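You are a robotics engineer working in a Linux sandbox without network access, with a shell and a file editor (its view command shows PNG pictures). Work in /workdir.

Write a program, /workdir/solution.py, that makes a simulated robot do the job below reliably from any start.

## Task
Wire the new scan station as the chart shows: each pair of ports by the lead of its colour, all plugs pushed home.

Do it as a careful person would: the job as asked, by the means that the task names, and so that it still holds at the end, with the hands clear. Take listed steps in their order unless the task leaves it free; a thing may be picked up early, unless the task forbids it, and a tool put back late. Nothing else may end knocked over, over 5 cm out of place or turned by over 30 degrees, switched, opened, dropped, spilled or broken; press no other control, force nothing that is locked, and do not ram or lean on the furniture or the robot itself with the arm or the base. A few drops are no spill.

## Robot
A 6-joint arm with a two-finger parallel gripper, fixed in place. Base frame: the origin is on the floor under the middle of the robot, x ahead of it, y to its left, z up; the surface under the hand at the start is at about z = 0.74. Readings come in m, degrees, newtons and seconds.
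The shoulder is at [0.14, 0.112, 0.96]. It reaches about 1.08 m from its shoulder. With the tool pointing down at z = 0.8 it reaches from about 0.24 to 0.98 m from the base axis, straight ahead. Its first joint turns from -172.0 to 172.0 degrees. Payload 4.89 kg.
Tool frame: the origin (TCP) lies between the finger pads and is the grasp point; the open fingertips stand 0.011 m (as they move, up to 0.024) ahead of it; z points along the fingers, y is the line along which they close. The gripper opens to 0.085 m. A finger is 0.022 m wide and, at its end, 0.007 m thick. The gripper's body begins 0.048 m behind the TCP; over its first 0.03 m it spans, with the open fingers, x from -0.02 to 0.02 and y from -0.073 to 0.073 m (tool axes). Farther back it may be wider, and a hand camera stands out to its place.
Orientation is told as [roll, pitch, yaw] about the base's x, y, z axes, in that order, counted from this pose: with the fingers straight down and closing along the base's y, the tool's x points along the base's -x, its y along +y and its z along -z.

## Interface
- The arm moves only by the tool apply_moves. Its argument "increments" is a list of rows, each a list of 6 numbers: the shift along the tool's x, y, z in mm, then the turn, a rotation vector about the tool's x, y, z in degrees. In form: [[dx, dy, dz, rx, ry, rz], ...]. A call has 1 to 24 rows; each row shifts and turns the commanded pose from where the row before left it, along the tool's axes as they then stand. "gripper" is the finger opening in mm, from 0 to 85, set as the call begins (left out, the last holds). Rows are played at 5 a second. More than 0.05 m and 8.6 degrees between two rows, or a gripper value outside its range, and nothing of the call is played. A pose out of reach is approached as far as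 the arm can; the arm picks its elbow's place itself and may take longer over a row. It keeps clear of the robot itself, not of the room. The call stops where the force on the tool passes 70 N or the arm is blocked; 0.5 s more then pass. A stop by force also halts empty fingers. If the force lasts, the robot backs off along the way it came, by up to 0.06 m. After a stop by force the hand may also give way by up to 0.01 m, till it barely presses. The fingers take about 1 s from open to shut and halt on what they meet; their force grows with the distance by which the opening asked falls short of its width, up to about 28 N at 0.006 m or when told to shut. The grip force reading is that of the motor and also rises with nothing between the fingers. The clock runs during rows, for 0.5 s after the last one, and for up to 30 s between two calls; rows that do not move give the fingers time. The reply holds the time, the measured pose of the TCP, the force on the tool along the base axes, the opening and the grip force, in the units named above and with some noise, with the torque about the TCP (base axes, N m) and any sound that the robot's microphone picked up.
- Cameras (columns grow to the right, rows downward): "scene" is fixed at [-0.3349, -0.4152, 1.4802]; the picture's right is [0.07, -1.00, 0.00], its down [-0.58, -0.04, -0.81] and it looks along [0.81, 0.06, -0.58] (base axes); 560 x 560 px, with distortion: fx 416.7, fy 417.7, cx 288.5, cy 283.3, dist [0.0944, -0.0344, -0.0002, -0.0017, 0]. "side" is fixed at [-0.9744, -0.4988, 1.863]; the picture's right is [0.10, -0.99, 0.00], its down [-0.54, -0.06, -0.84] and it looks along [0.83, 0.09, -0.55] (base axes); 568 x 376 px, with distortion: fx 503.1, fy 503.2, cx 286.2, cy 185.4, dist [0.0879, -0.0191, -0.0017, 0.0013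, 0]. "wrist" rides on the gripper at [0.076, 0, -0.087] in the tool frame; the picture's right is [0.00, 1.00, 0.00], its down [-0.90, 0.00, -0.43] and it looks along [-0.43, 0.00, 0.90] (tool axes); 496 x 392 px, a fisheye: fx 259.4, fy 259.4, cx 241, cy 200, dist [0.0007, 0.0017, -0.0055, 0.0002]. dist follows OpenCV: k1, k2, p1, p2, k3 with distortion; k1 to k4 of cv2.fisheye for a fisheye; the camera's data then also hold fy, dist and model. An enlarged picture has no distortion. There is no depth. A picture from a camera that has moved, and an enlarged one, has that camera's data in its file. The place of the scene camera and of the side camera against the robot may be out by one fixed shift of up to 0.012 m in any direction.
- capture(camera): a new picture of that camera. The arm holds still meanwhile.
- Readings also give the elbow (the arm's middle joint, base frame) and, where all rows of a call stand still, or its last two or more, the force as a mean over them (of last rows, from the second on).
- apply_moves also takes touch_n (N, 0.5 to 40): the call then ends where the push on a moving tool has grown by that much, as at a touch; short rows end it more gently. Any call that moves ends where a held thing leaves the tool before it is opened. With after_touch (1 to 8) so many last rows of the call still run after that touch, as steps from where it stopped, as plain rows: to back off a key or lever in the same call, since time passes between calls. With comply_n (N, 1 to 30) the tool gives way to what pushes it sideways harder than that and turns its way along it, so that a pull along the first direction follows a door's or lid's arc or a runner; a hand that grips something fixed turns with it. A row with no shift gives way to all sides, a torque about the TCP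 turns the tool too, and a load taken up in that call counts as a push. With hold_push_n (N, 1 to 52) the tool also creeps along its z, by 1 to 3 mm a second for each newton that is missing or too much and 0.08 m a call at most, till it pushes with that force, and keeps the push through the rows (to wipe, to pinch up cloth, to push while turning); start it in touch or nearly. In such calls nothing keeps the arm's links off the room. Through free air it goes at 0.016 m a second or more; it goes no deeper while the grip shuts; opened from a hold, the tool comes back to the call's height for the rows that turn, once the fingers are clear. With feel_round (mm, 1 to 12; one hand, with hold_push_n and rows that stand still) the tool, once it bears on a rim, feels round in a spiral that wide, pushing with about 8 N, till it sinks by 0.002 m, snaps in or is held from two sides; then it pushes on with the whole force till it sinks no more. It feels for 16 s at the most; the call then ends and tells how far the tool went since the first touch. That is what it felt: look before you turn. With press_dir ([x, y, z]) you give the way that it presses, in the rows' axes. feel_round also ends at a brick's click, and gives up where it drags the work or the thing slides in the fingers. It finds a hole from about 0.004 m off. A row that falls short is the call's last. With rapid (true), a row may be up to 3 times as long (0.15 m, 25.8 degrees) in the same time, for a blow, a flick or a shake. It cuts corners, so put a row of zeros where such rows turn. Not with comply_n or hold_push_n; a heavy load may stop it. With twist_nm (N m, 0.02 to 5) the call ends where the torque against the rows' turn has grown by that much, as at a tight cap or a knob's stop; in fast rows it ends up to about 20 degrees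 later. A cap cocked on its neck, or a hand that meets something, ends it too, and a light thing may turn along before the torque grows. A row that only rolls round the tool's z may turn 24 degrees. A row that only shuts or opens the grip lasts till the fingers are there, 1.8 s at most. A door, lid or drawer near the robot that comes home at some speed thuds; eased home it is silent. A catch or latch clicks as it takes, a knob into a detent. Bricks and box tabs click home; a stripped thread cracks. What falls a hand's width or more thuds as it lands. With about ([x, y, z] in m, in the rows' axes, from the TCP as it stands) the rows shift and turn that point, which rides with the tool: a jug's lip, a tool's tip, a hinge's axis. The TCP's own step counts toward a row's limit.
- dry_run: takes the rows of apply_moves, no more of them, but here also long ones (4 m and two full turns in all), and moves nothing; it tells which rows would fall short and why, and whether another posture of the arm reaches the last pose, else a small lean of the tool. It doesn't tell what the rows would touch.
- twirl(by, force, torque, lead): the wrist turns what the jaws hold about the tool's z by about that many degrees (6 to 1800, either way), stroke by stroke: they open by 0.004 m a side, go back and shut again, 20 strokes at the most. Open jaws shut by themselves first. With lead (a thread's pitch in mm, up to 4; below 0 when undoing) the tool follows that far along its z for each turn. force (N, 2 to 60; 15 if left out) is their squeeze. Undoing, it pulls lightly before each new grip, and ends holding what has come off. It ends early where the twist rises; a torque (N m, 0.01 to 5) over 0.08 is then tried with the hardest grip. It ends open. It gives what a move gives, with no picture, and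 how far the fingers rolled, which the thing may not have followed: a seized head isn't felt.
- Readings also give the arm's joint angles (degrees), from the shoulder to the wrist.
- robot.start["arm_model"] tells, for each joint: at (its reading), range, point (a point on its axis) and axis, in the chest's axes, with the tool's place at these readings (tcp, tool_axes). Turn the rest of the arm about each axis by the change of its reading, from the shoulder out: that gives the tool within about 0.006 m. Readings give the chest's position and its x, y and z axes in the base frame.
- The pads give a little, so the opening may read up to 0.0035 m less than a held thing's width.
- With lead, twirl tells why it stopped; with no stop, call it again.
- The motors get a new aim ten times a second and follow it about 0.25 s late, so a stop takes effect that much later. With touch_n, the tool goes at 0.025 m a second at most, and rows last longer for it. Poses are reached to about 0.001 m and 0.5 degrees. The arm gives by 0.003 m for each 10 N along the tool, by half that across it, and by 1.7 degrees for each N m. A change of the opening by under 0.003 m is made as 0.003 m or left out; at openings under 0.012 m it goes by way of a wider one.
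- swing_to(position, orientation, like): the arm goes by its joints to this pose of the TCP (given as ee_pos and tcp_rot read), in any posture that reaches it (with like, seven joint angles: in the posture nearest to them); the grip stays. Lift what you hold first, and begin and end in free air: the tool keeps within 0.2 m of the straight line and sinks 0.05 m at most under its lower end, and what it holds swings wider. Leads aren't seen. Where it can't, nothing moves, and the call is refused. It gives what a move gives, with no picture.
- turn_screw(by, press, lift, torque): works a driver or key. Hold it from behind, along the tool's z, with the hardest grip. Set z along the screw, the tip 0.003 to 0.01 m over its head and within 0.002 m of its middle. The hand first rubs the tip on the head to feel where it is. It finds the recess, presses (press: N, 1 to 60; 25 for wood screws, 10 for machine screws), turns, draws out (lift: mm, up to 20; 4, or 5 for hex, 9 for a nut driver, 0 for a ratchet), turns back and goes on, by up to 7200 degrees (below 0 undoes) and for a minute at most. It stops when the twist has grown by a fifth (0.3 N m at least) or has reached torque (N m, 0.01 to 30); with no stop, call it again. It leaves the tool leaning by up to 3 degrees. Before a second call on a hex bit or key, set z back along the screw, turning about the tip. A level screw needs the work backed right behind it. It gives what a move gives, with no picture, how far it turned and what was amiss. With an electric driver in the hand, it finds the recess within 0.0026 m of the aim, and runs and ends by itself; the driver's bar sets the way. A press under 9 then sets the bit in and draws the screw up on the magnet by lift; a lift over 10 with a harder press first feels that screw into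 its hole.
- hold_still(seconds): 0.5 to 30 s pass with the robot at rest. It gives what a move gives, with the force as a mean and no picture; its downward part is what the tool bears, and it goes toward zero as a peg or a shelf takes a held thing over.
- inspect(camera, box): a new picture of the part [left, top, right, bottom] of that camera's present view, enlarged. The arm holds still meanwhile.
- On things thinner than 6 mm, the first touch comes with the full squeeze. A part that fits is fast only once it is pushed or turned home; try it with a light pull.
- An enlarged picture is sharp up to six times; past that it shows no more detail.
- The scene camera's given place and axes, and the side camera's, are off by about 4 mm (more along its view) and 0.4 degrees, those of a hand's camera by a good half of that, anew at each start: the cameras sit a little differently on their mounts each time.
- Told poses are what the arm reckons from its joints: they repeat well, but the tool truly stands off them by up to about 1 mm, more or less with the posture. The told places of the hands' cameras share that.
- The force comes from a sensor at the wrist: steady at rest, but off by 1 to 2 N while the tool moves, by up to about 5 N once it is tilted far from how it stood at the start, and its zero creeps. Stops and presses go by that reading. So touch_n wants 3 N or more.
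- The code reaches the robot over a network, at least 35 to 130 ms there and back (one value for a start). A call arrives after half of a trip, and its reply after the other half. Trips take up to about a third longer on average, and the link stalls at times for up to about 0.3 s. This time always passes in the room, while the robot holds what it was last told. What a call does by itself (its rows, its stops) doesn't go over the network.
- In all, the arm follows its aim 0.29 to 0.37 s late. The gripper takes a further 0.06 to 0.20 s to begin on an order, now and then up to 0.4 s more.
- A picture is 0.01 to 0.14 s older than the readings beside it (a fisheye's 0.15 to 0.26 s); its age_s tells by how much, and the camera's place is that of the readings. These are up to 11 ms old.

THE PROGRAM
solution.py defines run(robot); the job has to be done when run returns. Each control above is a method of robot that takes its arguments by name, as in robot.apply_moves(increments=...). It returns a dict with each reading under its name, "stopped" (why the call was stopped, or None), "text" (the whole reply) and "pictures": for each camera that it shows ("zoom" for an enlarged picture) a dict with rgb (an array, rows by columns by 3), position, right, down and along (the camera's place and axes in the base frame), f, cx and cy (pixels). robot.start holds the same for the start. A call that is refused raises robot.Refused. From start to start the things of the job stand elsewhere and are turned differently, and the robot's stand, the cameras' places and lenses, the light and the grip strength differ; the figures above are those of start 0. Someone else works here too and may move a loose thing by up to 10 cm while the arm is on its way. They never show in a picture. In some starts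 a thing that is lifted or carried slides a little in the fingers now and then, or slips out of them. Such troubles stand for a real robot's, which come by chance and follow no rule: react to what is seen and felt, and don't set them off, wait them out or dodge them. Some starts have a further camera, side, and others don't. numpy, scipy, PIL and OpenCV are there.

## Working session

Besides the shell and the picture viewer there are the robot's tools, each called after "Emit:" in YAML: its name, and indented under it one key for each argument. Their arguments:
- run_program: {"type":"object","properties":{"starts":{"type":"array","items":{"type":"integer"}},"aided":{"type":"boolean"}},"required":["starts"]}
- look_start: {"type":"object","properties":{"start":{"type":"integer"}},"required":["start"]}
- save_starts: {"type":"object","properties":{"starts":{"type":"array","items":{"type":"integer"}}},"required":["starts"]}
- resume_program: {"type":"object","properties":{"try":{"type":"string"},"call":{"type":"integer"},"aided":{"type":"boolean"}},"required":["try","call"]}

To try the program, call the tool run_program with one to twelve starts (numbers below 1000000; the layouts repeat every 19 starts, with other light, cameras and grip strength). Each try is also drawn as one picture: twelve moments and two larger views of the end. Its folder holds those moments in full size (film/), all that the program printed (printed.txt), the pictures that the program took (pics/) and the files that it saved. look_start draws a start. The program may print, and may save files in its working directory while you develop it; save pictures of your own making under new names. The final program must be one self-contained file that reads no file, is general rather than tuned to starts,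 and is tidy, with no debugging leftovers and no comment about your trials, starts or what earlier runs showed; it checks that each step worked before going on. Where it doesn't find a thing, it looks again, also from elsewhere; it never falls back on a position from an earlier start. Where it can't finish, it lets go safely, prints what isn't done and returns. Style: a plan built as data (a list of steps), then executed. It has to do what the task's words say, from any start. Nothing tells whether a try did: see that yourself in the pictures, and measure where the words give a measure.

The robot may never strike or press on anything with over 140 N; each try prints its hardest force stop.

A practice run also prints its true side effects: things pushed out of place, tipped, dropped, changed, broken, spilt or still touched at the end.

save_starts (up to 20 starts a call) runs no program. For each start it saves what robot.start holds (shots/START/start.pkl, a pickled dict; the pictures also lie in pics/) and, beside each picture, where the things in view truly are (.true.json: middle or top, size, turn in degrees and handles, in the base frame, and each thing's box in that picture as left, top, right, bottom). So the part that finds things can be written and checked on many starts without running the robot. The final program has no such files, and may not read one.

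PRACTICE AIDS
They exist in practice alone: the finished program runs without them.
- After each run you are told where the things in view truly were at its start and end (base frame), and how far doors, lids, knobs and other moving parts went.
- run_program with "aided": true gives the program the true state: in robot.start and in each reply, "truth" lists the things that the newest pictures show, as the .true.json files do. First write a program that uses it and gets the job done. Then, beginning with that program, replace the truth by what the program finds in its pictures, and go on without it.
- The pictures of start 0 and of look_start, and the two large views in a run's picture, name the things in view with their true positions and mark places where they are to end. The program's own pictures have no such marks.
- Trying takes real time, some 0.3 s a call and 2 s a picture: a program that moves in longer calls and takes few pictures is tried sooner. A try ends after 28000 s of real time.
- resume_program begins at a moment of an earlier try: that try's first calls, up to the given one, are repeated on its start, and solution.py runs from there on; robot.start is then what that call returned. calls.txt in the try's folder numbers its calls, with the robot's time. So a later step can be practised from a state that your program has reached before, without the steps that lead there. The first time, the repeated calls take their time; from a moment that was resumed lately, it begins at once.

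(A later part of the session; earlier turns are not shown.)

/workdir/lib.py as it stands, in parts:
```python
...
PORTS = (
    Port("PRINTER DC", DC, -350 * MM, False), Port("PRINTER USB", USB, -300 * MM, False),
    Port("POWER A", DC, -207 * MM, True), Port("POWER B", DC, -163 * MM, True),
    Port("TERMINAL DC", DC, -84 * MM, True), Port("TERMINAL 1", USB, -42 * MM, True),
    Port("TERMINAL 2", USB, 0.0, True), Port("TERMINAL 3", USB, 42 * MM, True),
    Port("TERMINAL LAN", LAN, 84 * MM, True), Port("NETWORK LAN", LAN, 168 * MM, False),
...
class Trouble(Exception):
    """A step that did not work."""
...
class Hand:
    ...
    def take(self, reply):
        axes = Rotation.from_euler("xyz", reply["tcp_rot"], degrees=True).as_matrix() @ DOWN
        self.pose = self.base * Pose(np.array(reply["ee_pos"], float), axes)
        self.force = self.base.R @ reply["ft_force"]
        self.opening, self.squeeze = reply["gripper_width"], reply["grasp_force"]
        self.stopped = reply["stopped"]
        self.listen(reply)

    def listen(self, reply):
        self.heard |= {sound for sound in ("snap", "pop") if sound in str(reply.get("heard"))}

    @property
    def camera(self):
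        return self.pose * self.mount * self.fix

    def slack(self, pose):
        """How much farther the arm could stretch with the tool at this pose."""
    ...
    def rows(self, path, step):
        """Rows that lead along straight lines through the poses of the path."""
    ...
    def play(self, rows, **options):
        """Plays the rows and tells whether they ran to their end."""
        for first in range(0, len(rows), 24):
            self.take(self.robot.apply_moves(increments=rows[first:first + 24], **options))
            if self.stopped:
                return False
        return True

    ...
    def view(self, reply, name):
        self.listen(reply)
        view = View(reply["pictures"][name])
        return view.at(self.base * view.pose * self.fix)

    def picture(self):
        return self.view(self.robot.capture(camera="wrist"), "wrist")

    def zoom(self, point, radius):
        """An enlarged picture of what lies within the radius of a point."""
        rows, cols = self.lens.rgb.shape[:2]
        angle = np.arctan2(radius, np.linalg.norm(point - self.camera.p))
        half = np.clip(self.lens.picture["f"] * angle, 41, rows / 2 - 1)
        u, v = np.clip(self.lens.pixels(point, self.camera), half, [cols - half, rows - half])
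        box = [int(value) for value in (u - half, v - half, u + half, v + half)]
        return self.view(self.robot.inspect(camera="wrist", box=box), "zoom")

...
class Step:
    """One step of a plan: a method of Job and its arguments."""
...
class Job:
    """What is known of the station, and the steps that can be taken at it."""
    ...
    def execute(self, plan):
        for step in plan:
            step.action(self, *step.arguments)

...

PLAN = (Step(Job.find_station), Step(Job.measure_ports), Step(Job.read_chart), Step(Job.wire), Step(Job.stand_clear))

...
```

```bash
cd /workdir && cat src/g_room.py; cat summ.py endv.py; ls runs | tail -30
```

```text
# ------------------------------------------------------- room for the hand, and the order

PLAY = 8 * MM
LEG = 162 * MM
CORD = 414 * MM
PLUG_TILTS, TUG_TILTS = (12, 20, 28), (0, 12, 24)

# Parts of the hand in mm: where each begins over the fingertips, how far it reaches ahead
# and behind, and how far it stands out beyond the face of a pad.
HAND_PARTS = np.array([(-5, 11, 11, 7), (6, 11, 11, 14), (40, 20, 20, 18), (50, 14, 14, 33),
                       (72, 20, 20, 52), (90, 38, 38, 30), (110, 65, 96, 32)]) * MM
FINGERS = np.array([(-5, 11, 11, 9)]) * MM


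def grip_pose(thing, thickness, tilt, raised=False):
    """Where the tool grips a plug or a cord; if raised, the fingertips stay above cords on the table."""
    tilt += max(np.degrees(np.arcsin(thing.R[2, 0])), 0)
    axes = hand_axes(yaw_of(thing.R), tilt)
    tip = thing([-2.5 * MM, 0, -0.22 * thickness])
    tip[2] = max(tip[2], (4.6 if raised else 1.1) * MM + 11 * MM * np.sin(np.radians(tilt)))
    return Pose(tip - axes[:, 2] * FINGERTIP, axes)


def clearance(grip, width, points, parts):
    """How far the points are from the parts of the hand as it comes down, open, to a grip."""
    x, y, z = ((points - grip.p) @ grip.R).T
    low, ahead, behind, side = parts.T[..., None]
    gaps = np.max([-x - ahead, x - behind, abs(y) - (width + PLAY) / 2 - side, z + low - FINGERTIP], 0)
    return gaps.min(initial=0.1)


def plug_gaps(plug, kind, points):
    """How far each point is from a plug, as seen from above."""
    x, y, _ = plug.inverse()(points).T
    return np.max([x - BODY / 2 - kind.tip, -x - BODY / 2, abs(y) - kind.width / 2], 0)


def housing_points():
    points = [(x, front, z) for left, right, front, _, top, _ in HOUSINGS
              for x in range(left, right + 1, 12) for z in (10, 40, top)]
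    return np.array(points + [(x, 95, z) for x in range(-100, 101, 20) for z in (130, 180, 230)]) * MM


def tender_points(ports):
    """Points on plugged plugs and the cord right behind them, where a touch would lever them out."""
    points = [np.zeros((0, 3))]
    for port in ports:
        for along in np.arange(BODY / 2, -BODY / 2 - BOOT - 20 * MM, -7 * MM):
            side = port.kind.width / 2 if along > -BODY / 2 - MM else CABLE
            points.append(plug_at(port)([(along, across, 6 * MM) for across in (-side, side)]))
    return np.concatenate(points)


def bridged(points, plug, kind):
    """A lead's points, with more where it runs across a plug, on which it does not show."""
    near = points[plug_gaps(plug, kind, points) < 14 * MM]
    middles = np.unique(np.round((near[:, None] + near).reshape(-1, 3) / (4 * MM)) * 2 * MM, axis=0)
    return np.r_[points, middles[plug_gaps(plug, kind, middles) < 0]]


class Clutter:
    """Points on what is round a loose plug and a stretch of its cord.

    loose is every other plug and cord, and fast is what the hand must not touch at all.
    """

    def __init__(self, table, lead, plug, cord=()):
        others = [table.points(lead, plug, cord) if other is lead else table.points(other) for other in table.spots]
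        self.loose = np.concatenate([bridged(points, plug, lead.kind) for points in others])
        self.fast = np.r_[housing_points(), tender_points(table.plugged)]

    def safety(self, grip, width):
        return clearance(grip, width, self.fast, HAND_PARTS) - 3 * MM

    def room(self, grip, width):
        return min(clearance(grip, width, self.loose, FINGERS), self.safety(grip, width))

    def choose(self, thing, width, thickness, tilts):
        """The first tilt that has room, or else the safe one with the most, and its room; None if none is safe."""
        grips = {tilt: grip_pose(thing, thickness, tilt) for tilt in tilts}
        rooms = {tilt: self.room(grip, width) for tilt, grip in grips.items() if self.safety(grip, width) > 0}
        tilt = max(rooms, key=lambda tilt: min(rooms[tilt], 1.5 * MM), default=None)
        return tilt, rooms.get(tilt, -np.inf)


@dataclass(frozen=True)
class Tug:
    """A grip on a lead, where it ends, and what that is worth; place 0 is the tip, and the others are on the cord."""
    place: int
    width: float
    grip: Pose
    end: Pose
    worth: float
    info: tuple = ()  # DEV


def choose_tug(lead, plug, table, used):
    """The best tug for drawing a plug into the open, shunning the places used; None if none is safe."""
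    kind, cord = lead.kind, table.cord(lead, plug)
    clutter = Clutter(table, lead, plug, cord)
    in_way = clutter.loose[(clutter.loose[:, 2] < kind.height + 2 * MM) & (plug_gaps(plug, kind, clutter.loose) > 0)]
    anchors = [plug_at(port)([-BODY / 2 - BOOT, 0, 0]) for port in lead.ports if port in table.plugged]
    tip = lying(plug([BODY / 2 + 14 * MM, 0, 0]), yaw_of(plug.R), CABLE)

    def gain(shift):
        """The room for gripping the plug after this shift, less if it would drag something along."""
        moved = plug.shifted(shift)
        passing = min(plug_gaps(plug.shifted(share * shift), kind, in_way).min(initial=0) for share in (0.3, 0.6, 1))
        room = clutter.room(grip_pose(moved, kind.height, PLUG_TILTS[0]), kind.width)
        return min(room, 12 * MM, moved.p[1] + 220 * MM) + 1.5 * passing

    def taut(point, shift, length):
        return any(np.linalg.norm(point + shift - anchor) > max(length, np.linalg.norm(point - anchor))
                   for anchor in anchors)

    tugs = []
    for place, piece in enumerate([tip, *cord[2::2]]):
        width = 2 * CABLE if place else kind.tip_size[0]
        tilt, room = clutter.choose(piece, width, CABLE, TUG_TILTS)
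        if tilt is None:
            continue
        grip, following = grip_pose(piece, CABLE, tilt), np.clip(1.15 - 0.18 * place, 0.1, 1)
        for back, side in itertools.product(range(0, 81, 20) if place else range(-40, 21, 20),
                                            range(-60, 61, 15) if place < 6 else [0]):
            shift = piece.R @ [-back * MM, side * MM, 0]
            end = grip.shifted(shift)
            if (np.hypot(back, side) < 25 or taut(piece.p, shift, CORD - (50 + 12 * place) * MM)
                    or min(clutter.safety(pose, width) for pose in (grip.shifted(shift / 2), end)) < 2 * MM):
                continue
            worth = (gain(plug.R @ [-back * MM, side * MM * following, 0])
                     + 2 * min(room, 2 * MM) + 4 * min(room, 0) + 0.3 * min(clutter.room(end, width), 0)
                     - 0.04 * np.linalg.norm(shift) - 0.5 * MM * abs(place - 1) - 5 * MM * used.count(place))
            tugs.append(Tug(place, width, grip, end, worth))
            object.__setattr__(tugs[-1], "info", (len(cord), place, back, side, tilt, round(float(room / MM), 1), round(float(gain(plug.R @ [-back * MM, side * MM * following, 0]) / MM), 1)))  # DEV
    dbg(" tug", max(tugs, key=lambda tug: tug.worth).info if tugs else None)
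    return max(tugs, key=lambda tug: tug.worth, default=None)


def match_plugs(lead, plugs, plugged):
    """Gives each loose plug of a lead the open port on its side, so that the cord gets no twist."""
    ports = [port for port in lead.ports if port not in plugged]
    if len(plugs) == 2:
        left = plugs[0].R[:, 1] + plugs[1].R[:, 1]
        plugs = sorted(plugs, key=lambda plug: -plug.p @ left)
    elif plugs:
        ports = sorted(ports, key=lambda port: abs(port.x - plugs[0].p[0]))
    return dict(zip(ports, plugs))


def line(*corners):
    return np.concatenate([np.linspace(a, b, int(np.linalg.norm(b - a) / (3 * MM)) + 2)
                           for a, b in zip(corners, corners[1:])])


def foreseen(lead, loose, plugged):
    """How a lead will lie once these of its ports are plugged: points on the cord that hangs
    from them, points on the rest of it, and the pose of its loose plug."""
    boot, bend = (np.array([-BODY / 2 - BOOT - back, 0, 0]) for back in (0, 15 * MM))
    far = bend - [LEG, 0, 0]
    ends = [plug_at(port) for port in plugged]
    rest, plug = np.zeros((0, 3)), None
    if len(plugged) == 2:
        left, right = ends
        reach = (right.p[0] - left.p[0]) / 2 - 30 * MM
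        depth = np.sqrt(max(LEG ** 2 - reach ** 2, 0))
        hanging = line(left(boot), left(bend), left(bend - [depth, reach, 0]),
                       right(bend - [depth, -reach, 0]), right(bend), right(boot))
    else:
        (end,), (port,) = ends, plugged
        pull = loose[port](far) - end(bend)
        hanging = line(end(boot), end(bend), end(bend) + LEG * unit(pull))
        plug = loose.get(lead.other(port))
        if plug is not None:
            plug = plug.shifted(plug.R[:, 0] * 0.8 * max(0, np.linalg.norm(pull) - LEG - 70 * MM))
            half = np.array([BODY, lead.kind.width, 0]) / 2
            rest = line(hanging[-1], plug(far), plug.p, *plug(box_corners(-half, half)))
            rest[:, 2] = CABLE
    hanging[:, 2] = cord_height(hanging, plugged)
    return hanging, rest, plug


def wiring_order(leads, loose, table):
    """The order of the ports in which the hand is least hindered by cords and plugs.

    loose gives the pose of the plug for each port that is to be plugged.
    """
    housings = housing_points()

    @functools.cache
    def lie(lead, done):
        plugged = tuple(port for port in lead.ports if port in done or port in table.plugged)
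        if not done:
            return table.points(lead), np.zeros((0, 3)), None, tender_points(plugged)
        return *foreseen(lead, loose, plugged), tender_points(plugged)

    @functools.cache
    def hindrance(lead, port, own, other, done):
        plug = lie(lead, own)[2] if own else loose[port]
        hanging, rest, _, tender = lie(other, done)
        if other is lead:
            cords, tender = hanging if own else table.points(lead, plug), np.r_[tender, housings]
        else:
            cords = np.r_[hanging, rest]
        width, costs = lead.kind.width, []
        for tilt in PLUG_TILTS[:2]:
            grip, ready = (grip_pose(pose, lead.kind.height, tilt) for pose in (plug, plug_at(port, 8 * MM)))
            gaps = [clearance(grip, width, cords, FINGERS), clearance(grip, width, tender, HAND_PARTS),
                    clearance(ready, width, cords, FINGERS) if other is not lead else 0.1]
            costs.append(np.array([1, 2, 1]) @ (0.3 * ramp(np.array(gaps), 30 * MM, 0) ** 2
                                                + ramp(np.array(gaps), 8 * MM, 0)))
        return np.array(costs)

    @functools.cache
    def twist(lead, port):
        """How surely the cord from this port, if plugged first, comes to lie across the lead's other end."""
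        hanging, _, plug, _ = lie(lead, frozenset([port]))
        if plug is None:
            return 0
        passing = hanging[np.argmin(abs(hanging[:, 1] - plug.p[1]))]
        return ramp((passing - plug.p)[0] * np.sign(port.x - lead.other(port).x), 40 * MM, 10 * MM)

    @functools.cache
    def best(state):
        choices = []
        for k, (lead, own) in enumerate(zip(leads, state)):
            waiting = sum(len(done) + len(table.plugged.keys() & other.ports) == 1
                          for other, done in zip(leads, state) if other is not lead)
            for port in lead.ports:
                if port in loose and port not in own:
                    costs = sum(hindrance(lead, port, own, other, done) for other, done in zip(leads, state))
                    cost = min(costs + [0, 0.08]) + 0.08 * waiting + (0 if own else 1.5 * twist(lead, port))
                    later, order = best((*state[:k], own | {port}, *state[k + 1:]))
                    choices.append((cost + later, ((lead, port), *order)))
        return min(choices, key=lambda choice: choice[0], default=(0.0, ()))

    dbg("order", best((frozenset(),) * len(leads))[0], [(l.colour, p.name) for l, p in best((frozenset(),) * len(leads))[1]])
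    return best((frozenset(),) * len(leads))[1]
"""unusual lines of the debug logs"""
import sys,re,numpy as np
for d in sys.argv[1:]:
    L=open(d+'/dbg.txt').read().split('\n'); out=[]; cur=''; gaps=[]; sup=dict(above=[],close=[],held=[]); snaps=[]; order=''; lastpush=None
    for ln in L:
        m=re.match(r'\[c(\d+) t(\d+)\] (.*)',ln)
        if not m: continue
        c,t=m[1],m[3].strip(); nums=lambda s:[float(x) for x in re.findall(r'-?\d+\.?\d*(?:e[-+]\d+)?',s)]
        if t.startswith('=='): cur=t[3:]; order+=cur.split()[0][:3]+' '; continue
        flag=False
        k=t.split()[0]
        if k in sup: s=nums(t)[6]; sup[k].append(s); flag=s<0.85
        if k=='held': v=nums(t); flag|=max(map(abs,v[:3]))>1.6 or max(map(abs,v[3:6]))>2.5
        if k=='close': v=nums(t); flag|=abs(v[4])>6 or abs(v[5])>6
        if k=='above': v=nums(t); flag|=np.hypot(v[7],v[8])>8
        if k=='room': flag=not t.startswith('room 12') or nums(t)[1]<0.5 or 'True' in t; t=t.replace('Effort','').replace('hindered=False','')
        if k in('tug','TROUBLE'): flag=True
        if k=='landed': flag='False' in t
        if k=='port': flag='False' in t or abs(nums(t)[0])>0.8 or abs(nums(t)[2])>1.1
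        if k=='push':
            if 'snap' in t: snaps.append(-nums(t)[2])
            flag=abs(nums(t)[2])>25 or 'pop' in t
        if t.startswith('in port'):
            v=nums(t[t.index('['):]); gaps.append(v[1]); flag=abs(v[1])>1.4 or v[6]<0.75
        if flag: out.append(f'   c{c} {re.sub(r" +"," ",cur)[:34]}: {re.sub(r" +"," ",t).replace("np.float64","")[:100]}')
    print(d[5:],order,'| gaps',min(gaps,default=0),max(gaps,default=0),'| min support',[min(v,default=0) for v in sup.values()],'| snaps',len(snaps))
    print('\n'.join(out))
"""the three last port views of each try, side by side -> tmp/m.png"""
import sys
from sv import *
ims=[]
for d in sys.argv[1:]:
    A=views(d); V=[view(A[i]) for i in [i for i in sorted(A) if 0.26<A[i][1].p[2]<0.32][-3:]]
    c=np.array([-.39,.02,.045]); shape=(130,1560); im=np.zeros((*shape,3),np.float32); best=np.full(shape,9.0); X=c[0]+np.arange(shape[1])*.0005
    for v in V:
        a,ok=v.plane(c,np.array([.0005,0,0]),np.array([0,-.0005,0]),shape); dd=np.where(ok,abs(X-v.pose.p[0]),9); t=dd<best; im[t]=a[t]; best=np.minimum(best,dd)
    im=np.clip(255*(im/np.percentile(im,99))**0.75,0,255).astype(np.uint8).copy(); cv2.putText(im,d[5:],(3,122),0,0.6,(255,0,255),2); ims.append(im)
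mont(ims,'tmp/m.png',1,1)
011_start1
011_start10
011_start11
011_start12
011_start2
011_start3
011_start4
011_start5
011_start6
011_start7
011_start9
012_start13
012_start14
012_start15
012_start16
012_start17
012_start18
012_start8
013_start0
013_start10
013_start13
013_start14
013_start16
013_start17
013_start18
013_start3
013_start5
013_start7
013_start8
013_start9
```

```bash
cd /workdir && python3 - <<'E'
import re
p='src/f_hand.py'; s=open(p).read()
s=s.replace('''        self.stopped = reply["stopped"]
        self.listen(reply)

    def listen(self, reply):
        self.heard |= {sound for sound in ("snap", "pop") if sound in str(reply.get("heard"))}
''','''        self.stopped = reply["stopped"]

    def call(self, control, **arguments):
        """Calls one of the robot's controls and notes the sounds in its reply."""
        try:
            reply = control(**arguments)
        except self.robot.Refused as refusal:
            raise Trouble(f"the robot refused a call ({refusal})") from refusal
        self.heard |= {sound for sound in ("snap", "pop") if sound in str(reply.get("heard"))}
        return reply
''')
s=s.replace('self.take(self.robot.apply_moves(increments=rows[first:first + 24], **options))','self.take(self.call(self.robot.apply_moves, increments=rows[first:first + 24], **options))')
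s=s.replace('''        self.listen(reply)
        view = View''','''        view = View''')
s=s.replace('self.view(self.robot.capture(camera="wrist"), "wrist")','self.view(self.call(self.robot.capture, camera="wrist"), "wrist")')
s=s.replace('self.view(self.robot.inspect(camera="wrist", box=box), "zoom")','self.view(self.call(self.robot.inspect, camera="wrist", box=box), "zoom")')
open(p,'w').write(s)
p='src/m_main.py'; s=open(p).read()
i=s.index('PLAN = (')
s=s[:i]+'''WORK = [Step(Job.find_station), Step(Job.measure_ports), Step(Job.read_chart), Step(Job.wire)]
FINISH = [Step(Job.stand_clear)]


def run(robot):
    job = Job(robot)
    for plan in (WORK, FINISH):
        try:
            job.execute(plan)
        except Trouble as trouble:
            print(f"Stopped: {trouble}.")
    missing = [port.name for port in PORTS if port not in job.plugged]
    print("Not plugged: " + ", ".join(missing) if missing else "All plugs are home.")
'''
open(p,'w').write(s)
E
grep -n "PLAN\|listen" src/*.py *.py | grep -v "^lib.py\|^solution.py" | head; ./build.sh; python3 -c "import lib"; python3 -m pyflakes solution.py 2>&1 | head -5; python3 -m pycodestyle --version; cat mkresume.py
```

```text
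python3.13: No module named pyflakes
"""python3 mkresume.py RUN body.py : solution.py = lib + state of RUN + body (defines exp(job))"""
import sys,json,rp,sv,numpy as np
from scipy.spatial.transform import Rotation
d=sys.argv[1]; st,fix=sv.frame(d); s=rp.load(d)[0][2]; s.pop('text',None); s['pictures']={'wrist':s['pictures']['wrist']}
code=f'''
_START = _json.loads({json.dumps(s)!r})
def _run(robot):
    now = robot.start
    _START["pictures"]["wrist"]["rgb"] = np.zeros((392, 496, 3)); robot.start = _START
    job = Job(robot); hand = job.hand
    hand.work_in(Pose(np.array({st.p.tolist()}), np.array({st.R.tolist()}))); hand.fix = Pose(np.array({fix.p.tolist()}), np.array({fix.R.tolist()}))
    dbg("station", hand.base.inverse().p / MM, yaw_of(hand.base.inverse().R), "fix", hand.fix.p / MM, np.degrees(Rotation.from_matrix(hand.fix.R).as_rotvec()), "rot")
    hand.play([STILL])
    P = {{p.name: p for p in PORTS}}
    job.leads = [Lead(c,(P[a],P[b])) for c,a,b in [("black","PRINTER DC","POWER A"),("blue","PRINTER USB","TERMINAL 1"),("red","POWER B","TERMINAL DC"),("green","TERMINAL 3","SCANNER USB"),("yellow","TERMINAL LAN","NETWORK LAN"),("white","TERMINAL 2","SCALE USB")]]
    exp(job, P)
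'''
open('solution.py','w').write(open('lib.py').read()+code+open(sys.argv[2]).read())
python3.13: No module named pycodestyle
```

Emit:
run_program:
  starts: [134,439,973,1925,4229,6339,14778,23459,47516,95018,234569,760008]

```text
start 134: the program ran to its end; ended at 566 s after 351 calls; force stops 0; side effects: none; picture: runs/014_start134/film.png
truly, at the start (base frame, m): black lead middle [0.663, -0.06, 0.742]; black plug middle [0.796, -0.067, 0.746], turned -110.0 degrees; black plug middle [0.768, -0.142, 0.746], turned -110.0 degrees; blue lead middle [0.689, -0.193, 0.742]; blue plug middle [0.808, -0.252, 0.745], turned -134.0 degrees; blue plug middle [0.753, -0.31, 0.745], turned -134.0 degrees; red lead middle [0.564, -0.245, 0.743]; red plug middle [0.661, -0.336, 0.746], turned -151.0 degrees; red plug middle [0.591, -0.375, 0.746], turned -151.0 degrees; green lead middle [0.504, -0.371, 0.742]; green plug middle [0.632, -0.426, 0.745], turned -141.0 degrees; green plug middle [0.569, -0.476, 0.745], turned -141.0 degrees; yellow lead middle [0.362, -0.398, 0.743]; yellow plug middle [0.465, -0.485, 0.747], turned -148.0 degrees; yellow plug middle [0.397, -0.528, 0.747], turned -148.0 degrees; white lead middle [0.26, -0.664, 0.742]
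truly, at the end (base frame, m): black lead middle [0.794, -0.164, 0.759]; black plug middle [0.934, -0.199, 0.78], turned -135.0 degrees; black plug middle [0.833, -0.3, 0.78], turned -135.0 degrees; blue lead middle [0.73, -0.247, 0.759]; blue plug middle [0.898, -0.234, 0.78], turned -135.0 degrees; blue plug middle [0.716, -0.416, 0.78], turned -135.0 degrees; red lead middle [0.689, -0.266, 0.76]; red plug middle [0.802, -0.331, 0.78], turned -135.0 degrees; red plug middle [0.746, -0.387, 0.78], turned -135.0 degrees; green lead middle [0.489, -0.482, 0.759]; green plug middle [0.656, -0.476, 0.78], turned -135.0 degrees; green plug middle [0.5, -0.632, 0.78], turned -135.0 degrees; yellow lead middle [0.514, -0.442, 0.758]; yellow plug middle [0.628, -0.507, 0.78], turned -135.0 degrees; yellow plug middle [0.569, -0.566, 0.78], turned -135.0 degrees; white lead middle [0.501, -0.515, 0.77]
All plugs are home.

start 439: the program ran to its end; ended at 615 s after 361 calls; force stops 0; side effects: none; picture: runs/014_start439/film.png
truly, at the start (base frame, m): black lead middle [0.612, -0.093, 0.743]; black plug middle [0.719, -0.174, 0.746], turned -145.0 degrees; black plug middle [0.653, -0.221, 0.746], turned -145.0 degrees; blue lead middle [0.457, -0.182, 0.742]; blue plug middle [0.538, -0.288, 0.745], turned -160.0 degrees; blue plug middle [0.463, -0.315, 0.745], turned -160.0 degrees; red lead middle [0.306, -0.328, 0.743]; red plug middle [0.43, -0.379, 0.746], turned -130.0 degrees; red plug middle [0.379, -0.44, 0.746], turned -130.0 degrees; green lead middle [0.274, -0.517, 0.742]; green plug middle [0.398, -0.533, 0.745], turned -106.0 degrees; green plug middle [0.376, -0.61, 0.745], turned -106.0 degrees; yellow lead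 middle [0.17, -0.538, 0.743]; yellow plug middle [0.291, -0.6, 0.747], turned -134.0 degrees; yellow plug middle [0.235, -0.657, 0.747], turned -134.0 degrees; white lead middle [0.056, -0.574, 0.742]
truly, at the end (base frame, m): black lead middle [0.582, -0.235, 0.759]; black plug middle [0.722, -0.269, 0.78], turned -135.0 degrees; black plug middle [0.621, -0.37, 0.78], turned -135.0 degrees; blue lead middle [0.518, -0.318, 0.76]; blue plug middle [0.686, -0.304, 0.78], turned -135.0 degrees; blue plug middle [0.504, -0.487, 0.78], turned -135.0 degrees; red lead middle [0.471, -0.343, 0.759]; red plug middle [0.589, -0.402, 0.78], turned -135.0 degrees; red plug middle [0.534, -0.457, 0.78], turned -135.0 degrees; green lead middle [0.292, -0.537, 0.759]; green plug middle [0.444, -0.546, 0.78], turned -135.0 degrees; green plug middle [0.288, -0.703, 0.78], turned -135.0 degrees; yellow lead middle [0.301, -0.514, 0.758]; yellow plug middle [0.416, -0.578, 0.78], turned -135.0 degrees; yellow plug middle [0.356, -0.637, 0.78], turned -135.0 degrees; white lead middle [0.289, -0.586, 0.769]
All plugs are home.

start 973: the program ran to its end; ended at 563 s after 340 calls; force stops 0; side effects: none; picture: runs/014_start973/film.png
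truly, at the start (base frame, m): black lead middle [0.592, -0.02, 0.743]; black plug middle [0.671, -0.127, 0.746], turned -161.0 degrees; black plug middle [0.595, -0.154, 0.746], turned -161.0 degrees; blue lead middle [0.454, -0.252, 0.742]; blue plug middle [0.586, -0.264, 0.745], turned -107.0 degrees; blue plug middle [0.565, -0.317, 0.745], turned -105.0 degrees; red lead middle [0.394, -0.301, 0.744]; red plug middle [0.507, -0.374, 0.746], turned -138.0 degrees; red plug middle [0.445, -0.422, 0.746], turned -142.0 degrees; green lead middle [0.341, -0.407, 0.742]; green plug middle [0.441, -0.495, 0.745], turned -149.0 degrees; green plug middle [0.373, -0.536, 0.745], turned -149.0 degrees; yellow lead middle [0.267, -0.509, 0.743]; yellow plug middle [0.369, -0.597, 0.747], turned -148.0 degrees; yellow plug middle [0.301, -0.639, 0.747], turned -148.0 degrees; white lead middle [0.034, -0.572, 0.742]
truly, at the end (base frame, m): black lead middle [0.621, -0.196, 0.76]; black plug middle [0.757, -0.234, 0.78], turned -135.0 degrees; black plug middle [0.656, -0.335, 0.78], turned -135.0 degrees; blue lead middle [0.552, -0.283, 0.761]; blue plug middle [0.722, -0.269, 0.78], turned -135.0 degrees; blue plug middle [0.539, -0.452, 0.78], turned -135.0 degrees; red lead middle [0.518, -0.298, 0.759]; red plug middle [0.625, -0.366, 0.78], turned -135.0 degrees; red plug middle [0.569, -0.422, 0.78], turned -135.0 degrees; green lead middle [0.321, -0.506, 0.759]; green plug middle [0.48, -0.511, 0.78], turned -135.0 degrees; green plug middle [0.323, -0.667, 0.78], turned -135.0 degrees; yellow lead middle [0.328, -0.487, 0.758]; yellow plug middle [0.451, -0.542, 0.78], turned -135.0 degrees; yellow plug middle [0.392, -0.602, 0.78], turned -135.0 degrees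; white lead middle [0.324, -0.551, 0.77]
All plugs are home.

start 1925: the program ran to its end; ended at 528 s after 332 calls; force stops 0; side effects: none; picture: runs/014_start1925/film.png
truly, at the start (base frame, m): black lead middle [0.662, -0.062, 0.743]; black plug middle [0.784, -0.118, 0.746], turned -132.0 degrees; black plug middle [0.73, -0.178, 0.746], turned -132.0 degrees; blue lead middle [0.435, -0.172, 0.742]; blue plug middle [0.55, -0.239, 0.745], turned -138.0 degrees; blue plug middle [0.491, -0.293, 0.745], turned -138.0 degrees; red lead middle [0.427, -0.334, 0.743]; red plug middle [0.556, -0.362, 0.746], turned -120.0 degrees; red plug middle [0.516, -0.431, 0.746], turned -120.0 degrees; green lead middle [0.307, -0.324, 0.742]; green plug middle [0.429, -0.377, 0.745], turned -131.0 degrees; green plug middle [0.377, -0.437, 0.745], turned -131.0 degrees; yellow lead middle [0.305, -0.483, 0.743]; yellow plug middle [0.44, -0.479, 0.747], turned -106.0 degrees; yellow plug middle [0.418, -0.556, 0.747], turned -106.0 degrees; white lead middle [0.134, -0.588, 0.742]
truly, at the end (base frame, m): black lead middle [0.653, -0.164, 0.758]; black plug middle [0.792, -0.198, 0.78], turned -135.0 degrees; black plug middle [0.691, -0.3, 0.78], turned -135.0 degrees; blue lead middle [0.589, -0.246, 0.76]; blue plug middle [0.757, -0.234, 0.78], turned -135.0 degrees; blue plug middle [0.575, -0.416, 0.78], turned -135.0 degrees; red lead middle [0.548, -0.269, 0.759]; red plug middle [0.66, -0.331, 0.78], turned -135.0 degrees; red plug middle [0.604, -0.387, 0.78], turned -135.0 degrees; green lead middle [0.358, -0.47, 0.759]; green plug middle [0.515, -0.475, 0.78], turned -135.0 degrees; green plug middle [0.359, -0.632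, 0.78], turned -135.0 degrees; yellow lead middle [0.364, -0.451, 0.758]; yellow plug middle [0.487, -0.507, 0.78], turned -135.0 degrees; yellow plug middle [0.427, -0.566, 0.78], turned -135.0 degrees; white lead middle [0.36, -0.515, 0.77]
All plugs are home.

start 4229: the program ran to its end; ended at 569 s after 347 calls; force stops 0; side effects: none; picture: runs/014_start4229/film.png
truly, at the start (base frame, m): black lead middle [0.55, -0.016, 0.743]; black plug middle [0.676, -0.078, 0.746], turned -131.0 degrees; black plug middle [0.597, -0.141, 0.746], turned -139.0 degrees; blue lead middle [0.578, -0.079, 0.743]; blue plug middle [0.666, -0.176, 0.745], turned -153.0 degrees; blue plug middle [0.593, -0.214, 0.745], turned -156.0 degrees; red lead middle [0.485, -0.178, 0.743]; red plug middle [0.577, -0.274, 0.746], turned -153.0 degrees; red plug middle [0.506, -0.31, 0.746], turned -153.0 degrees; green lead middle [0.348, -0.298, 0.742]; green plug middle [0.471, -0.349, 0.745], turned -130.0 degrees; green plug middle [0.419, -0.411, 0.745], turned -130.0 degrees; yellow lead middle [0.274, -0.413, 0.743]; yellow plug middle [0.397, -0.47, 0.747], turned -132.0 degrees; yellow plug middle [0.343, -0.529, 0.747], turned -132.0 degrees; white lead middle [0.155, -0.444, 0.742]
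truly, at the end (base frame, m): black lead middle [0.658, -0.089, 0.758]; black plug middle [0.792, -0.128, 0.78], turned -135.0 degrees; black plug middle [0.691, -0.229, 0.78], turned -135.0 degrees; blue lead middle [0.588, -0.176, 0.761]; blue plug middle [0.757, -0.163, 0.78], turned -135.0 degrees; blue plug middle [0.575, -0.345, 0.78], turned -135.0 degrees; red lead middle [0.554, -0.191, 0.759]; red plug middle [0.66, -0.26, 0.78], turned -135.0 degrees; red plug middle [0.604, -0.316, 0.78], turned -135.0 degrees; green lead middle [0.357, -0.399, 0.759]; green plug middle [0.515, -0.405, 0.78], turned -135.0 degrees; green plug middle [0.359, -0.561, 0.78], turned -135.0 degrees; yellow lead middle [0.367, -0.376, 0.758]; yellow plug middle [0.487, -0.436, 0.78], turned -135.0 degrees; yellow plug middle [0.427, -0.495, 0.78], turned -135.0 degrees; white lead middle [0.36, -0.444, 0.77]
All plugs are home.

start 6339: the program ran to its end; ended at 614 s after 367 calls; force stops 0; side effects: none; picture: runs/014_start6339/film.png
truly, at the start (base frame, m): black lead middle [0.691, -0.124, 0.743]; black plug middle [0.825, -0.13, 0.746], turned -110.0 degrees; black plug middle [0.797, -0.205, 0.746], turned -110.0 degrees; blue lead middle [0.638, -0.257, 0.742]; blue plug middle [0.771, -0.271, 0.745], turned -114.0 degrees; blue plug middle [0.739, -0.344, 0.745], turned -114.0 degrees; red lead middle [0.515, -0.36, 0.743]; red plug middle [0.648, -0.365, 0.746], turned -108.0 degrees; red plug middle [0.621, -0.44, 0.746], turned -109.0 degrees; green lead middle [0.416, -0.384, 0.743]; green plug middle [0.533, -0.446, 0.746], turned -140.0 degrees; green plug middle [0.475, -0.504, 0.745], turned -137.0 degrees; yellow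 lead middle [0.279, -0.437, 0.742]; yellow plug middle [0.41, -0.469, 0.747], turned -121.0 degrees; yellow plug middle [0.369, -0.537, 0.747], turned -121.0 degrees; white lead middle [0.217, -0.641, 0.742]
truly, at the end (base frame, m): black lead middle [0.759, -0.199, 0.759]; black plug middle [0.899, -0.234, 0.78], turned -135.0 degrees; black plug middle [0.797, -0.335, 0.78], turned -135.0 degrees; blue lead middle [0.694, -0.283, 0.76]; blue plug middle [0.863, -0.269, 0.78], turned -135.0 degrees; blue plug middle [0.681, -0.452, 0.78], turned -135.0 degrees; red lead middle [0.626, -0.362, 0.76]; red plug middle [0.766, -0.366, 0.78], turned -135.0 degrees; red plug middle [0.71, -0.422, 0.78], turned -135.0 degrees; green lead middle [0.5, -0.492, 0.759]; green plug middle [0.621, -0.511, 0.78], turned -135.0 degrees; green plug middle [0.465, -0.667, 0.78], turned -135.0 degrees; yellow lead middle [0.469, -0.487, 0.758]; yellow plug middle [0.593, -0.542, 0.78], turned -135.0 degrees; yellow plug middle [0.533, -0.601, 0.78], turned -135.0 degrees; white lead middle [0.466, -0.551, 0.769]
All plugs are home.

start 14778: the program ran to its end; ended at 564 s after 336 calls; force stops 0; side effects: none; picture: runs/014_start14778/film.png
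truly, at the start (base frame, m): black lead middle [0.071, 0.771, 0.743]; black plug middle [0.191, 0.828, 0.746], turned -82.0 degrees; black plug middle [0.202, 0.749, 0.746], turned -82.0 degrees; blue lead middle [0.174, 0.543, 0.743]; blue plug middle [0.248, 0.653, 0.745], turned -51.0 degrees; blue plug middle [0.298, 0.59, 0.746], turned -51.0 degrees; red lead middle [0.286, 0.578, 0.743]; red plug middle [0.347, 0.697, 0.746], turned -44.0 degrees; red plug middle [0.404, 0.641, 0.746], turned -44.0 degrees; green lead middle [0.432, 0.361, 0.742]; green plug middle [0.443, 0.494, 0.745], turned -22.0 degrees; green plug middle [0.517, 0.463, 0.745], turned -22.0 degrees; yellow lead middle [0.509, 0.247, 0.743]; yellow plug middle [0.512, 0.382, 0.747], turned -18.0 degrees; yellow plug middle [0.588, 0.357, 0.747], turned -18.0 degrees; white lead middle [0.608, 0.143, 0.742]
truly, at the end (base frame, m): black lead middle [0.196, 0.692, 0.759]; black plug middle [0.234, 0.828, 0.78], turned -45.0 degrees; black plug middle [0.335, 0.727, 0.78], turned -45.0 degrees; blue lead middle [0.282, 0.624, 0.762]; blue plug middle [0.269, 0.792, 0.78], turned -45.0 degrees; blue plug middle [0.451, 0.61, 0.78], turned -45.0 degrees; red lead middle [0.312, 0.574, 0.758]; red plug middle [0.366, 0.696, 0.78], turned -45.0 degrees; red plug middle [0.422, 0.64, 0.78], turned -45.0 degrees; green lead middle [0.506, 0.391, 0.76]; green plug middle [0.511, 0.55, 0.78], turned -45.0 degrees; green plug middle [0.667, 0.394, 0.78], turned -45.0 degrees; yellow lead middle [0.494, 0.393, 0.757]; yellow plug middle [0.542, 0.522, 0.78], turned -45.0 degrees; yellow plug middle [0.601, 0.463, 0.78], turned -45.0 degrees; white lead middle [0.55, 0.395, 0.77]
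All plugs are home.

start 23459: the program ran to its end; ended at 1393 s after 768 calls; force stops 0; side effects: none; picture: runs/014_start23459/film.png
truly, at the start (base frame, m): black lead middle [0.644, -0.034, 0.743]; black plug middle [0.701, -0.155, 0.746], turned -172.0 degrees; black plug middle [0.621, -0.165, 0.746], turned -172.0 degrees; blue lead middle [0.537, -0.141, 0.742]; blue plug middle [0.605, -0.255, 0.745], turned -167.0 degrees; blue plug middle [0.527, -0.274, 0.745], turned -167.0 degrees; red lead middle [0.31, -0.354, 0.744]; red plug middle [0.435, -0.349, 0.746], turned -111.0 degrees; red plug middle [0.427, -0.431, 0.746], turned -110.0 degrees; green lead middle [0.279, -0.392, 0.743]; green plug middle [0.396, -0.46, 0.746], turned -136.0 degrees; green plug middle [0.335, -0.513, 0.745], turned -138.0 degrees; yellow lead middle [0.187, -0.549, 0.744]; yellow plug middle [0.3, -0.62, 0.747], turned -137.0 degrees; yellow plug middle [0.242, -0.674, 0.747], turned -138.0 degrees; white lead middle [0.069, -0.571, 0.742]
truly, at the end (base frame, m): black lead middle [0.621, -0.196, 0.759]; black plug middle [0.757, -0.234, 0.78], turned -135.0 degrees; black plug middle [0.656, -0.335, 0.78], turned -135.0 degrees; blue lead middle [0.554, -0.285, 0.76]; blue plug middle [0.721, -0.269, 0.78], turned -135.0 degrees; blue plug middle [0.539, -0.452, 0.78], turned -135.0 degrees; red lead middle [0.5, -0.32, 0.774]; red plug middle [0.625, -0.366, 0.78], turned -135.0 degrees; red plug middle [0.569, -0.422, 0.78], turned 45.0 degrees; green lead middle [0.318, -0.511, 0.76]; green plug middle [0.48, -0.511, 0.78], turned -135.0 degrees; green plug middle [0.323, -0.667, 0.78], turned -135.0 degrees; yellow lead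 middle [0.333, -0.481, 0.758]; yellow plug middle [0.451, -0.542, 0.78], turned -135.0 degrees; yellow plug middle [0.392, -0.602, 0.78], turned -135.0 degrees; white lead middle [0.324, -0.551, 0.77]
Trying again: a finger landed on something.
Trying again: a finger landed on something.
Trying again: a pose is out of reach.
Trying again: a pose is out of reach.
Trying again: a pose is out of reach.
Trying again: a pose is out of reach.
Trying again: a pose is out of reach.
Trying again: the green plug has slid in the fingers.
All plugs are home.

start 47516: the program ran to its end; ended at 722 s after 421 calls; force stops 0; side effects: none; picture: runs/014_start47516/film.png
truly, at the start (base frame, m): black lead middle [0.657, -0.118, 0.743]; black plug middle [0.761, -0.201, 0.746], turned -146.0 degrees; black plug middle [0.694, -0.246, 0.746], turned -146.0 degrees; blue lead middle [0.448, -0.271, 0.742]; blue plug middle [0.581, -0.257, 0.745], turned -101.0 degrees; blue plug middle [0.565, -0.335, 0.745], turned -101.0 degrees; red lead middle [0.36, -0.389, 0.743]; red plug middle [0.483, -0.442, 0.746], turned -131.0 degrees; red plug middle [0.43, -0.502, 0.746], turned -130.0 degrees; green lead middle [0.261, -0.394, 0.743]; green plug middle [0.395, -0.43, 0.745], turned -121.0 degrees; green plug middle [0.34, -0.494, 0.745], turned -122.0 degrees; yellow lead middle [0.135, -0.582, 0.745]; yellow plug middle [0.266, -0.577, 0.747], turned -109.0 degrees; yellow plug middle [0.252, -0.657, 0.747], turned -106.0 degrees; white lead middle [0.129, -0.593, 0.743]
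truly, at the end (base frame, m): black lead middle [0.617, -0.2, 0.758]; black plug middle [0.757, -0.234, 0.78], turned -135.0 degrees; black plug middle [0.656, -0.335, 0.78], turned -135.0 degrees; blue lead middle [0.553, -0.282, 0.76]; blue plug middle [0.722, -0.269, 0.78], turned -135.0 degrees; blue plug middle [0.539, -0.451, 0.78], turned -135.0 degrees; red lead middle [0.505, -0.309, 0.76]; red plug middle [0.625, -0.366, 0.78], turned -135.0 degrees; red plug middle [0.569, -0.422, 0.78], turned -135.0 degrees; green lead middle [0.36, -0.499, 0.759]; green plug middle [0.48, -0.511, 0.78], turned -135.0 degrees; green plug middle [0.323, -0.667, 0.78], turned -135.0 degrees; yellow lead middle [0.361, -0.489, 0.761]; yellow plug middle [0.451, -0.542, 0.78], turned -135.0 degrees; yellow plug middle [0.392, -0.602, 0.78], turned -135.0 degrees; white lead middle [0.326, -0.548, 0.769]
Trying again: the fingers do not hold the green plug well.
All plugs are home.

start 95018: the program ran to its end; ended at 662 s after 394 calls; force stops 0; side effects: none; picture: runs/014_start95018/film.png
truly, at the start (base frame, m): black lead middle [0.622, -0.182, 0.742]; black plug middle [0.713, -0.28, 0.746], turned -155.0 degrees; black plug middle [0.64, -0.314, 0.746], turned -155.0 degrees; blue lead middle [0.485, -0.312, 0.742]; blue plug middle [0.606, -0.368, 0.745], turned -133.0 degrees; blue plug middle [0.552, -0.427, 0.745], turned -133.0 degrees; red lead middle [0.452, -0.53, 0.743]; red plug middle [0.584, -0.513, 0.746], turned -102.0 degrees; red plug middle [0.57, -0.592, 0.746], turned -102.0 degrees; green lead middle [0.382, -0.474, 0.744]; green plug middle [0.505, -0.533, 0.746], turned -135.0 degrees; green plug middle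 [0.447, -0.587, 0.746], turned -130.0 degrees; yellow lead middle [0.271, -0.651, 0.743]; yellow plug middle [0.399, -0.694, 0.747], turned -126.0 degrees; yellow plug middle [0.352, -0.759, 0.747], turned -126.0 degrees; white lead middle [0.135, -0.614, 0.739]
truly, at the end (base frame, m): black lead middle [0.727, -0.302, 0.758]; black plug middle [0.863, -0.34, 0.78], turned -135.0 degrees; black plug middle [0.762, -0.441, 0.78], turned -135.0 degrees; blue lead middle [0.659, -0.388, 0.76]; blue plug middle [0.828, -0.375, 0.78], turned -135.0 degrees; blue plug middle [0.645, -0.558, 0.78], turned -135.0 degrees; red lead middle [0.611, -0.415, 0.76]; red plug middle [0.731, -0.472, 0.78], turned -135.0 degrees; red plug middle [0.675, -0.528, 0.78], turned -135.0 degrees; green lead middle [0.425, -0.637, 0.773]; green plug middle [0.586, -0.617, 0.78], turned -135.0 degrees; green plug middle [0.43, -0.773, 0.78], turned -135.0 degrees; yellow lead middle [0.42, -0.618, 0.76]; yellow plug middle [0.557, -0.648, 0.78], turned -135.0 degrees; yellow plug middle [0.498, -0.707, 0.78], turned -135.0 degrees; white lead middle [0.43, -0.658, 0.764]
All plugs are home.

start 234569: the program ran to its end; ended at 628 s after 383 calls; force stops 0; side effects: none; picture: runs/014_start234569/film.png
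truly, at the start (base frame, m): black lead middle [0.799, -0.118, 0.743]; black plug middle [0.907, -0.197, 0.746], turned -144.0 degrees; black plug middle [0.842, -0.244, 0.746], turned -144.0 degrees; blue lead middle [0.653, -0.229, 0.742]; blue plug middle [0.774, -0.283, 0.745], turned -132.0 degrees; blue plug middle [0.721, -0.343, 0.745], turned -130.0 degrees; red lead middle [0.672, -0.316, 0.743]; red plug middle [0.788, -0.378, 0.746], turned -135.0 degrees; red plug middle [0.732, -0.436, 0.746], turned -134.0 degrees; green lead middle [0.568, -0.338, 0.742]; green plug middle [0.668, -0.426, 0.745], turned -149.0 degrees; green plug middle [0.599, -0.467, 0.745], turned -149.0 degrees; yellow lead middle [0.458, -0.483, 0.743]; yellow plug middle [0.528, -0.599, 0.747], turned -166.0 degrees; yellow plug middle [0.45, -0.618, 0.747], turned -166.0 degrees; white lead middle [0.286, -0.691, 0.742]
truly, at the end (base frame, m): black lead middle [0.794, -0.235, 0.759]; black plug middle [0.934, -0.269, 0.78], turned -135.0 degrees; black plug middle [0.833, -0.371, 0.78], turned -135.0 degrees; blue lead middle [0.73, -0.318, 0.76]; blue plug middle [0.898, -0.304, 0.78], turned -135.0 degrees; blue plug middle [0.716, -0.487, 0.78], turned -135.0 degrees; red lead middle [0.683, -0.343, 0.759]; red plug middle [0.802, -0.402, 0.78], turned -135.0 degrees; red plug middle [0.746, -0.457, 0.78], turned -135.0 degrees; green lead middle [0.498, -0.542, 0.758]; green plug middle [0.656, -0.546, 0.78], turned -135.0 degrees; green plug middle [0.5, -0.702, 0.78], turned -135.0 degrees; yellow lead middle [0.51, -0.516, 0.759]; yellow plug middle [0.628, -0.577, 0.78], turned -135.0 degrees; yellow plug middle [0.569, -0.637, 0.78], turned -135.0 degrees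; white lead middle [0.501, -0.585, 0.77]
All plugs are home.

start 760008: the program ran to its end; ended at 842 s after 490 calls; force stops 0; side effects: none; picture: runs/014_start760008/film.png
truly, at the start (base frame, m): black lead middle [0.571, -0.067, 0.742]; black plug middle [0.646, -0.177, 0.746], turned -163.0 degrees; black plug middle [0.569, -0.2, 0.746], turned -163.0 degrees; blue lead middle [0.586, -0.159, 0.744]; blue plug middle [0.694, -0.238, 0.745], turned -148.0 degrees; blue plug middle [0.626, -0.279, 0.745], turned -148.0 degrees; red lead middle [0.454, -0.277, 0.743]; red plug middle [0.573, -0.335, 0.746], turned -133.0 degrees; red plug middle [0.519, -0.393, 0.746], turned -133.0 degrees; green lead middle [0.409, -0.381, 0.742]; green plug middle [0.498, -0.481, 0.745], turned -156.0 degrees; green plug middle [0.424, -0.513, 0.745], turned -156.0 degrees; yellow lead middle [0.287, -0.519, 0.743]; yellow plug middle [0.408, -0.579, 0.747], turned -134.0 degrees; yellow plug middle [0.353, -0.637, 0.747], turned -134.0 degrees; white lead middle [0.226, -0.454, 0.743]
truly, at the end (base frame, m): black lead middle [0.691, -0.196, 0.76]; black plug middle [0.828, -0.234, 0.78], turned -135.0 degrees; black plug middle [0.727, -0.335, 0.78], turned -135.0 degrees; blue lead middle [0.621, -0.285, 0.762]; blue plug middle [0.792, -0.269, 0.78], turned -135.0 degrees; blue plug middle [0.61, -0.451, 0.78], turned -135.0 degrees; red lead middle [0.584, -0.3, 0.757]; red plug middle [0.695, -0.364, 0.779], turned -138.0 degrees; red plug middle [0.64, -0.422, 0.78], turned -135.0 degrees; green lead middle [0.39, -0.508, 0.757]; green plug middle [0.551, -0.511, 0.78], turned -135.0 degrees; green plug middle [0.394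, -0.667, 0.78], turned -135.0 degrees; yellow lead middle [0.449, -0.488, 0.773]; yellow plug middle [0.522, -0.542, 0.78], turned -135.0 degrees; yellow plug middle [0.463, -0.601, 0.78], turned -135.0 degrees; white lead middle [0.399, -0.548, 0.768]
Trying again: a finger landed on something.
Trying again: a finger landed on something.
Trying again: a finger landed on something.
Trying again: the fingers do not hold the blue plug well.
Trying again: a finger landed on something.
Trying again: a finger landed on something.
All plugs are home.
```

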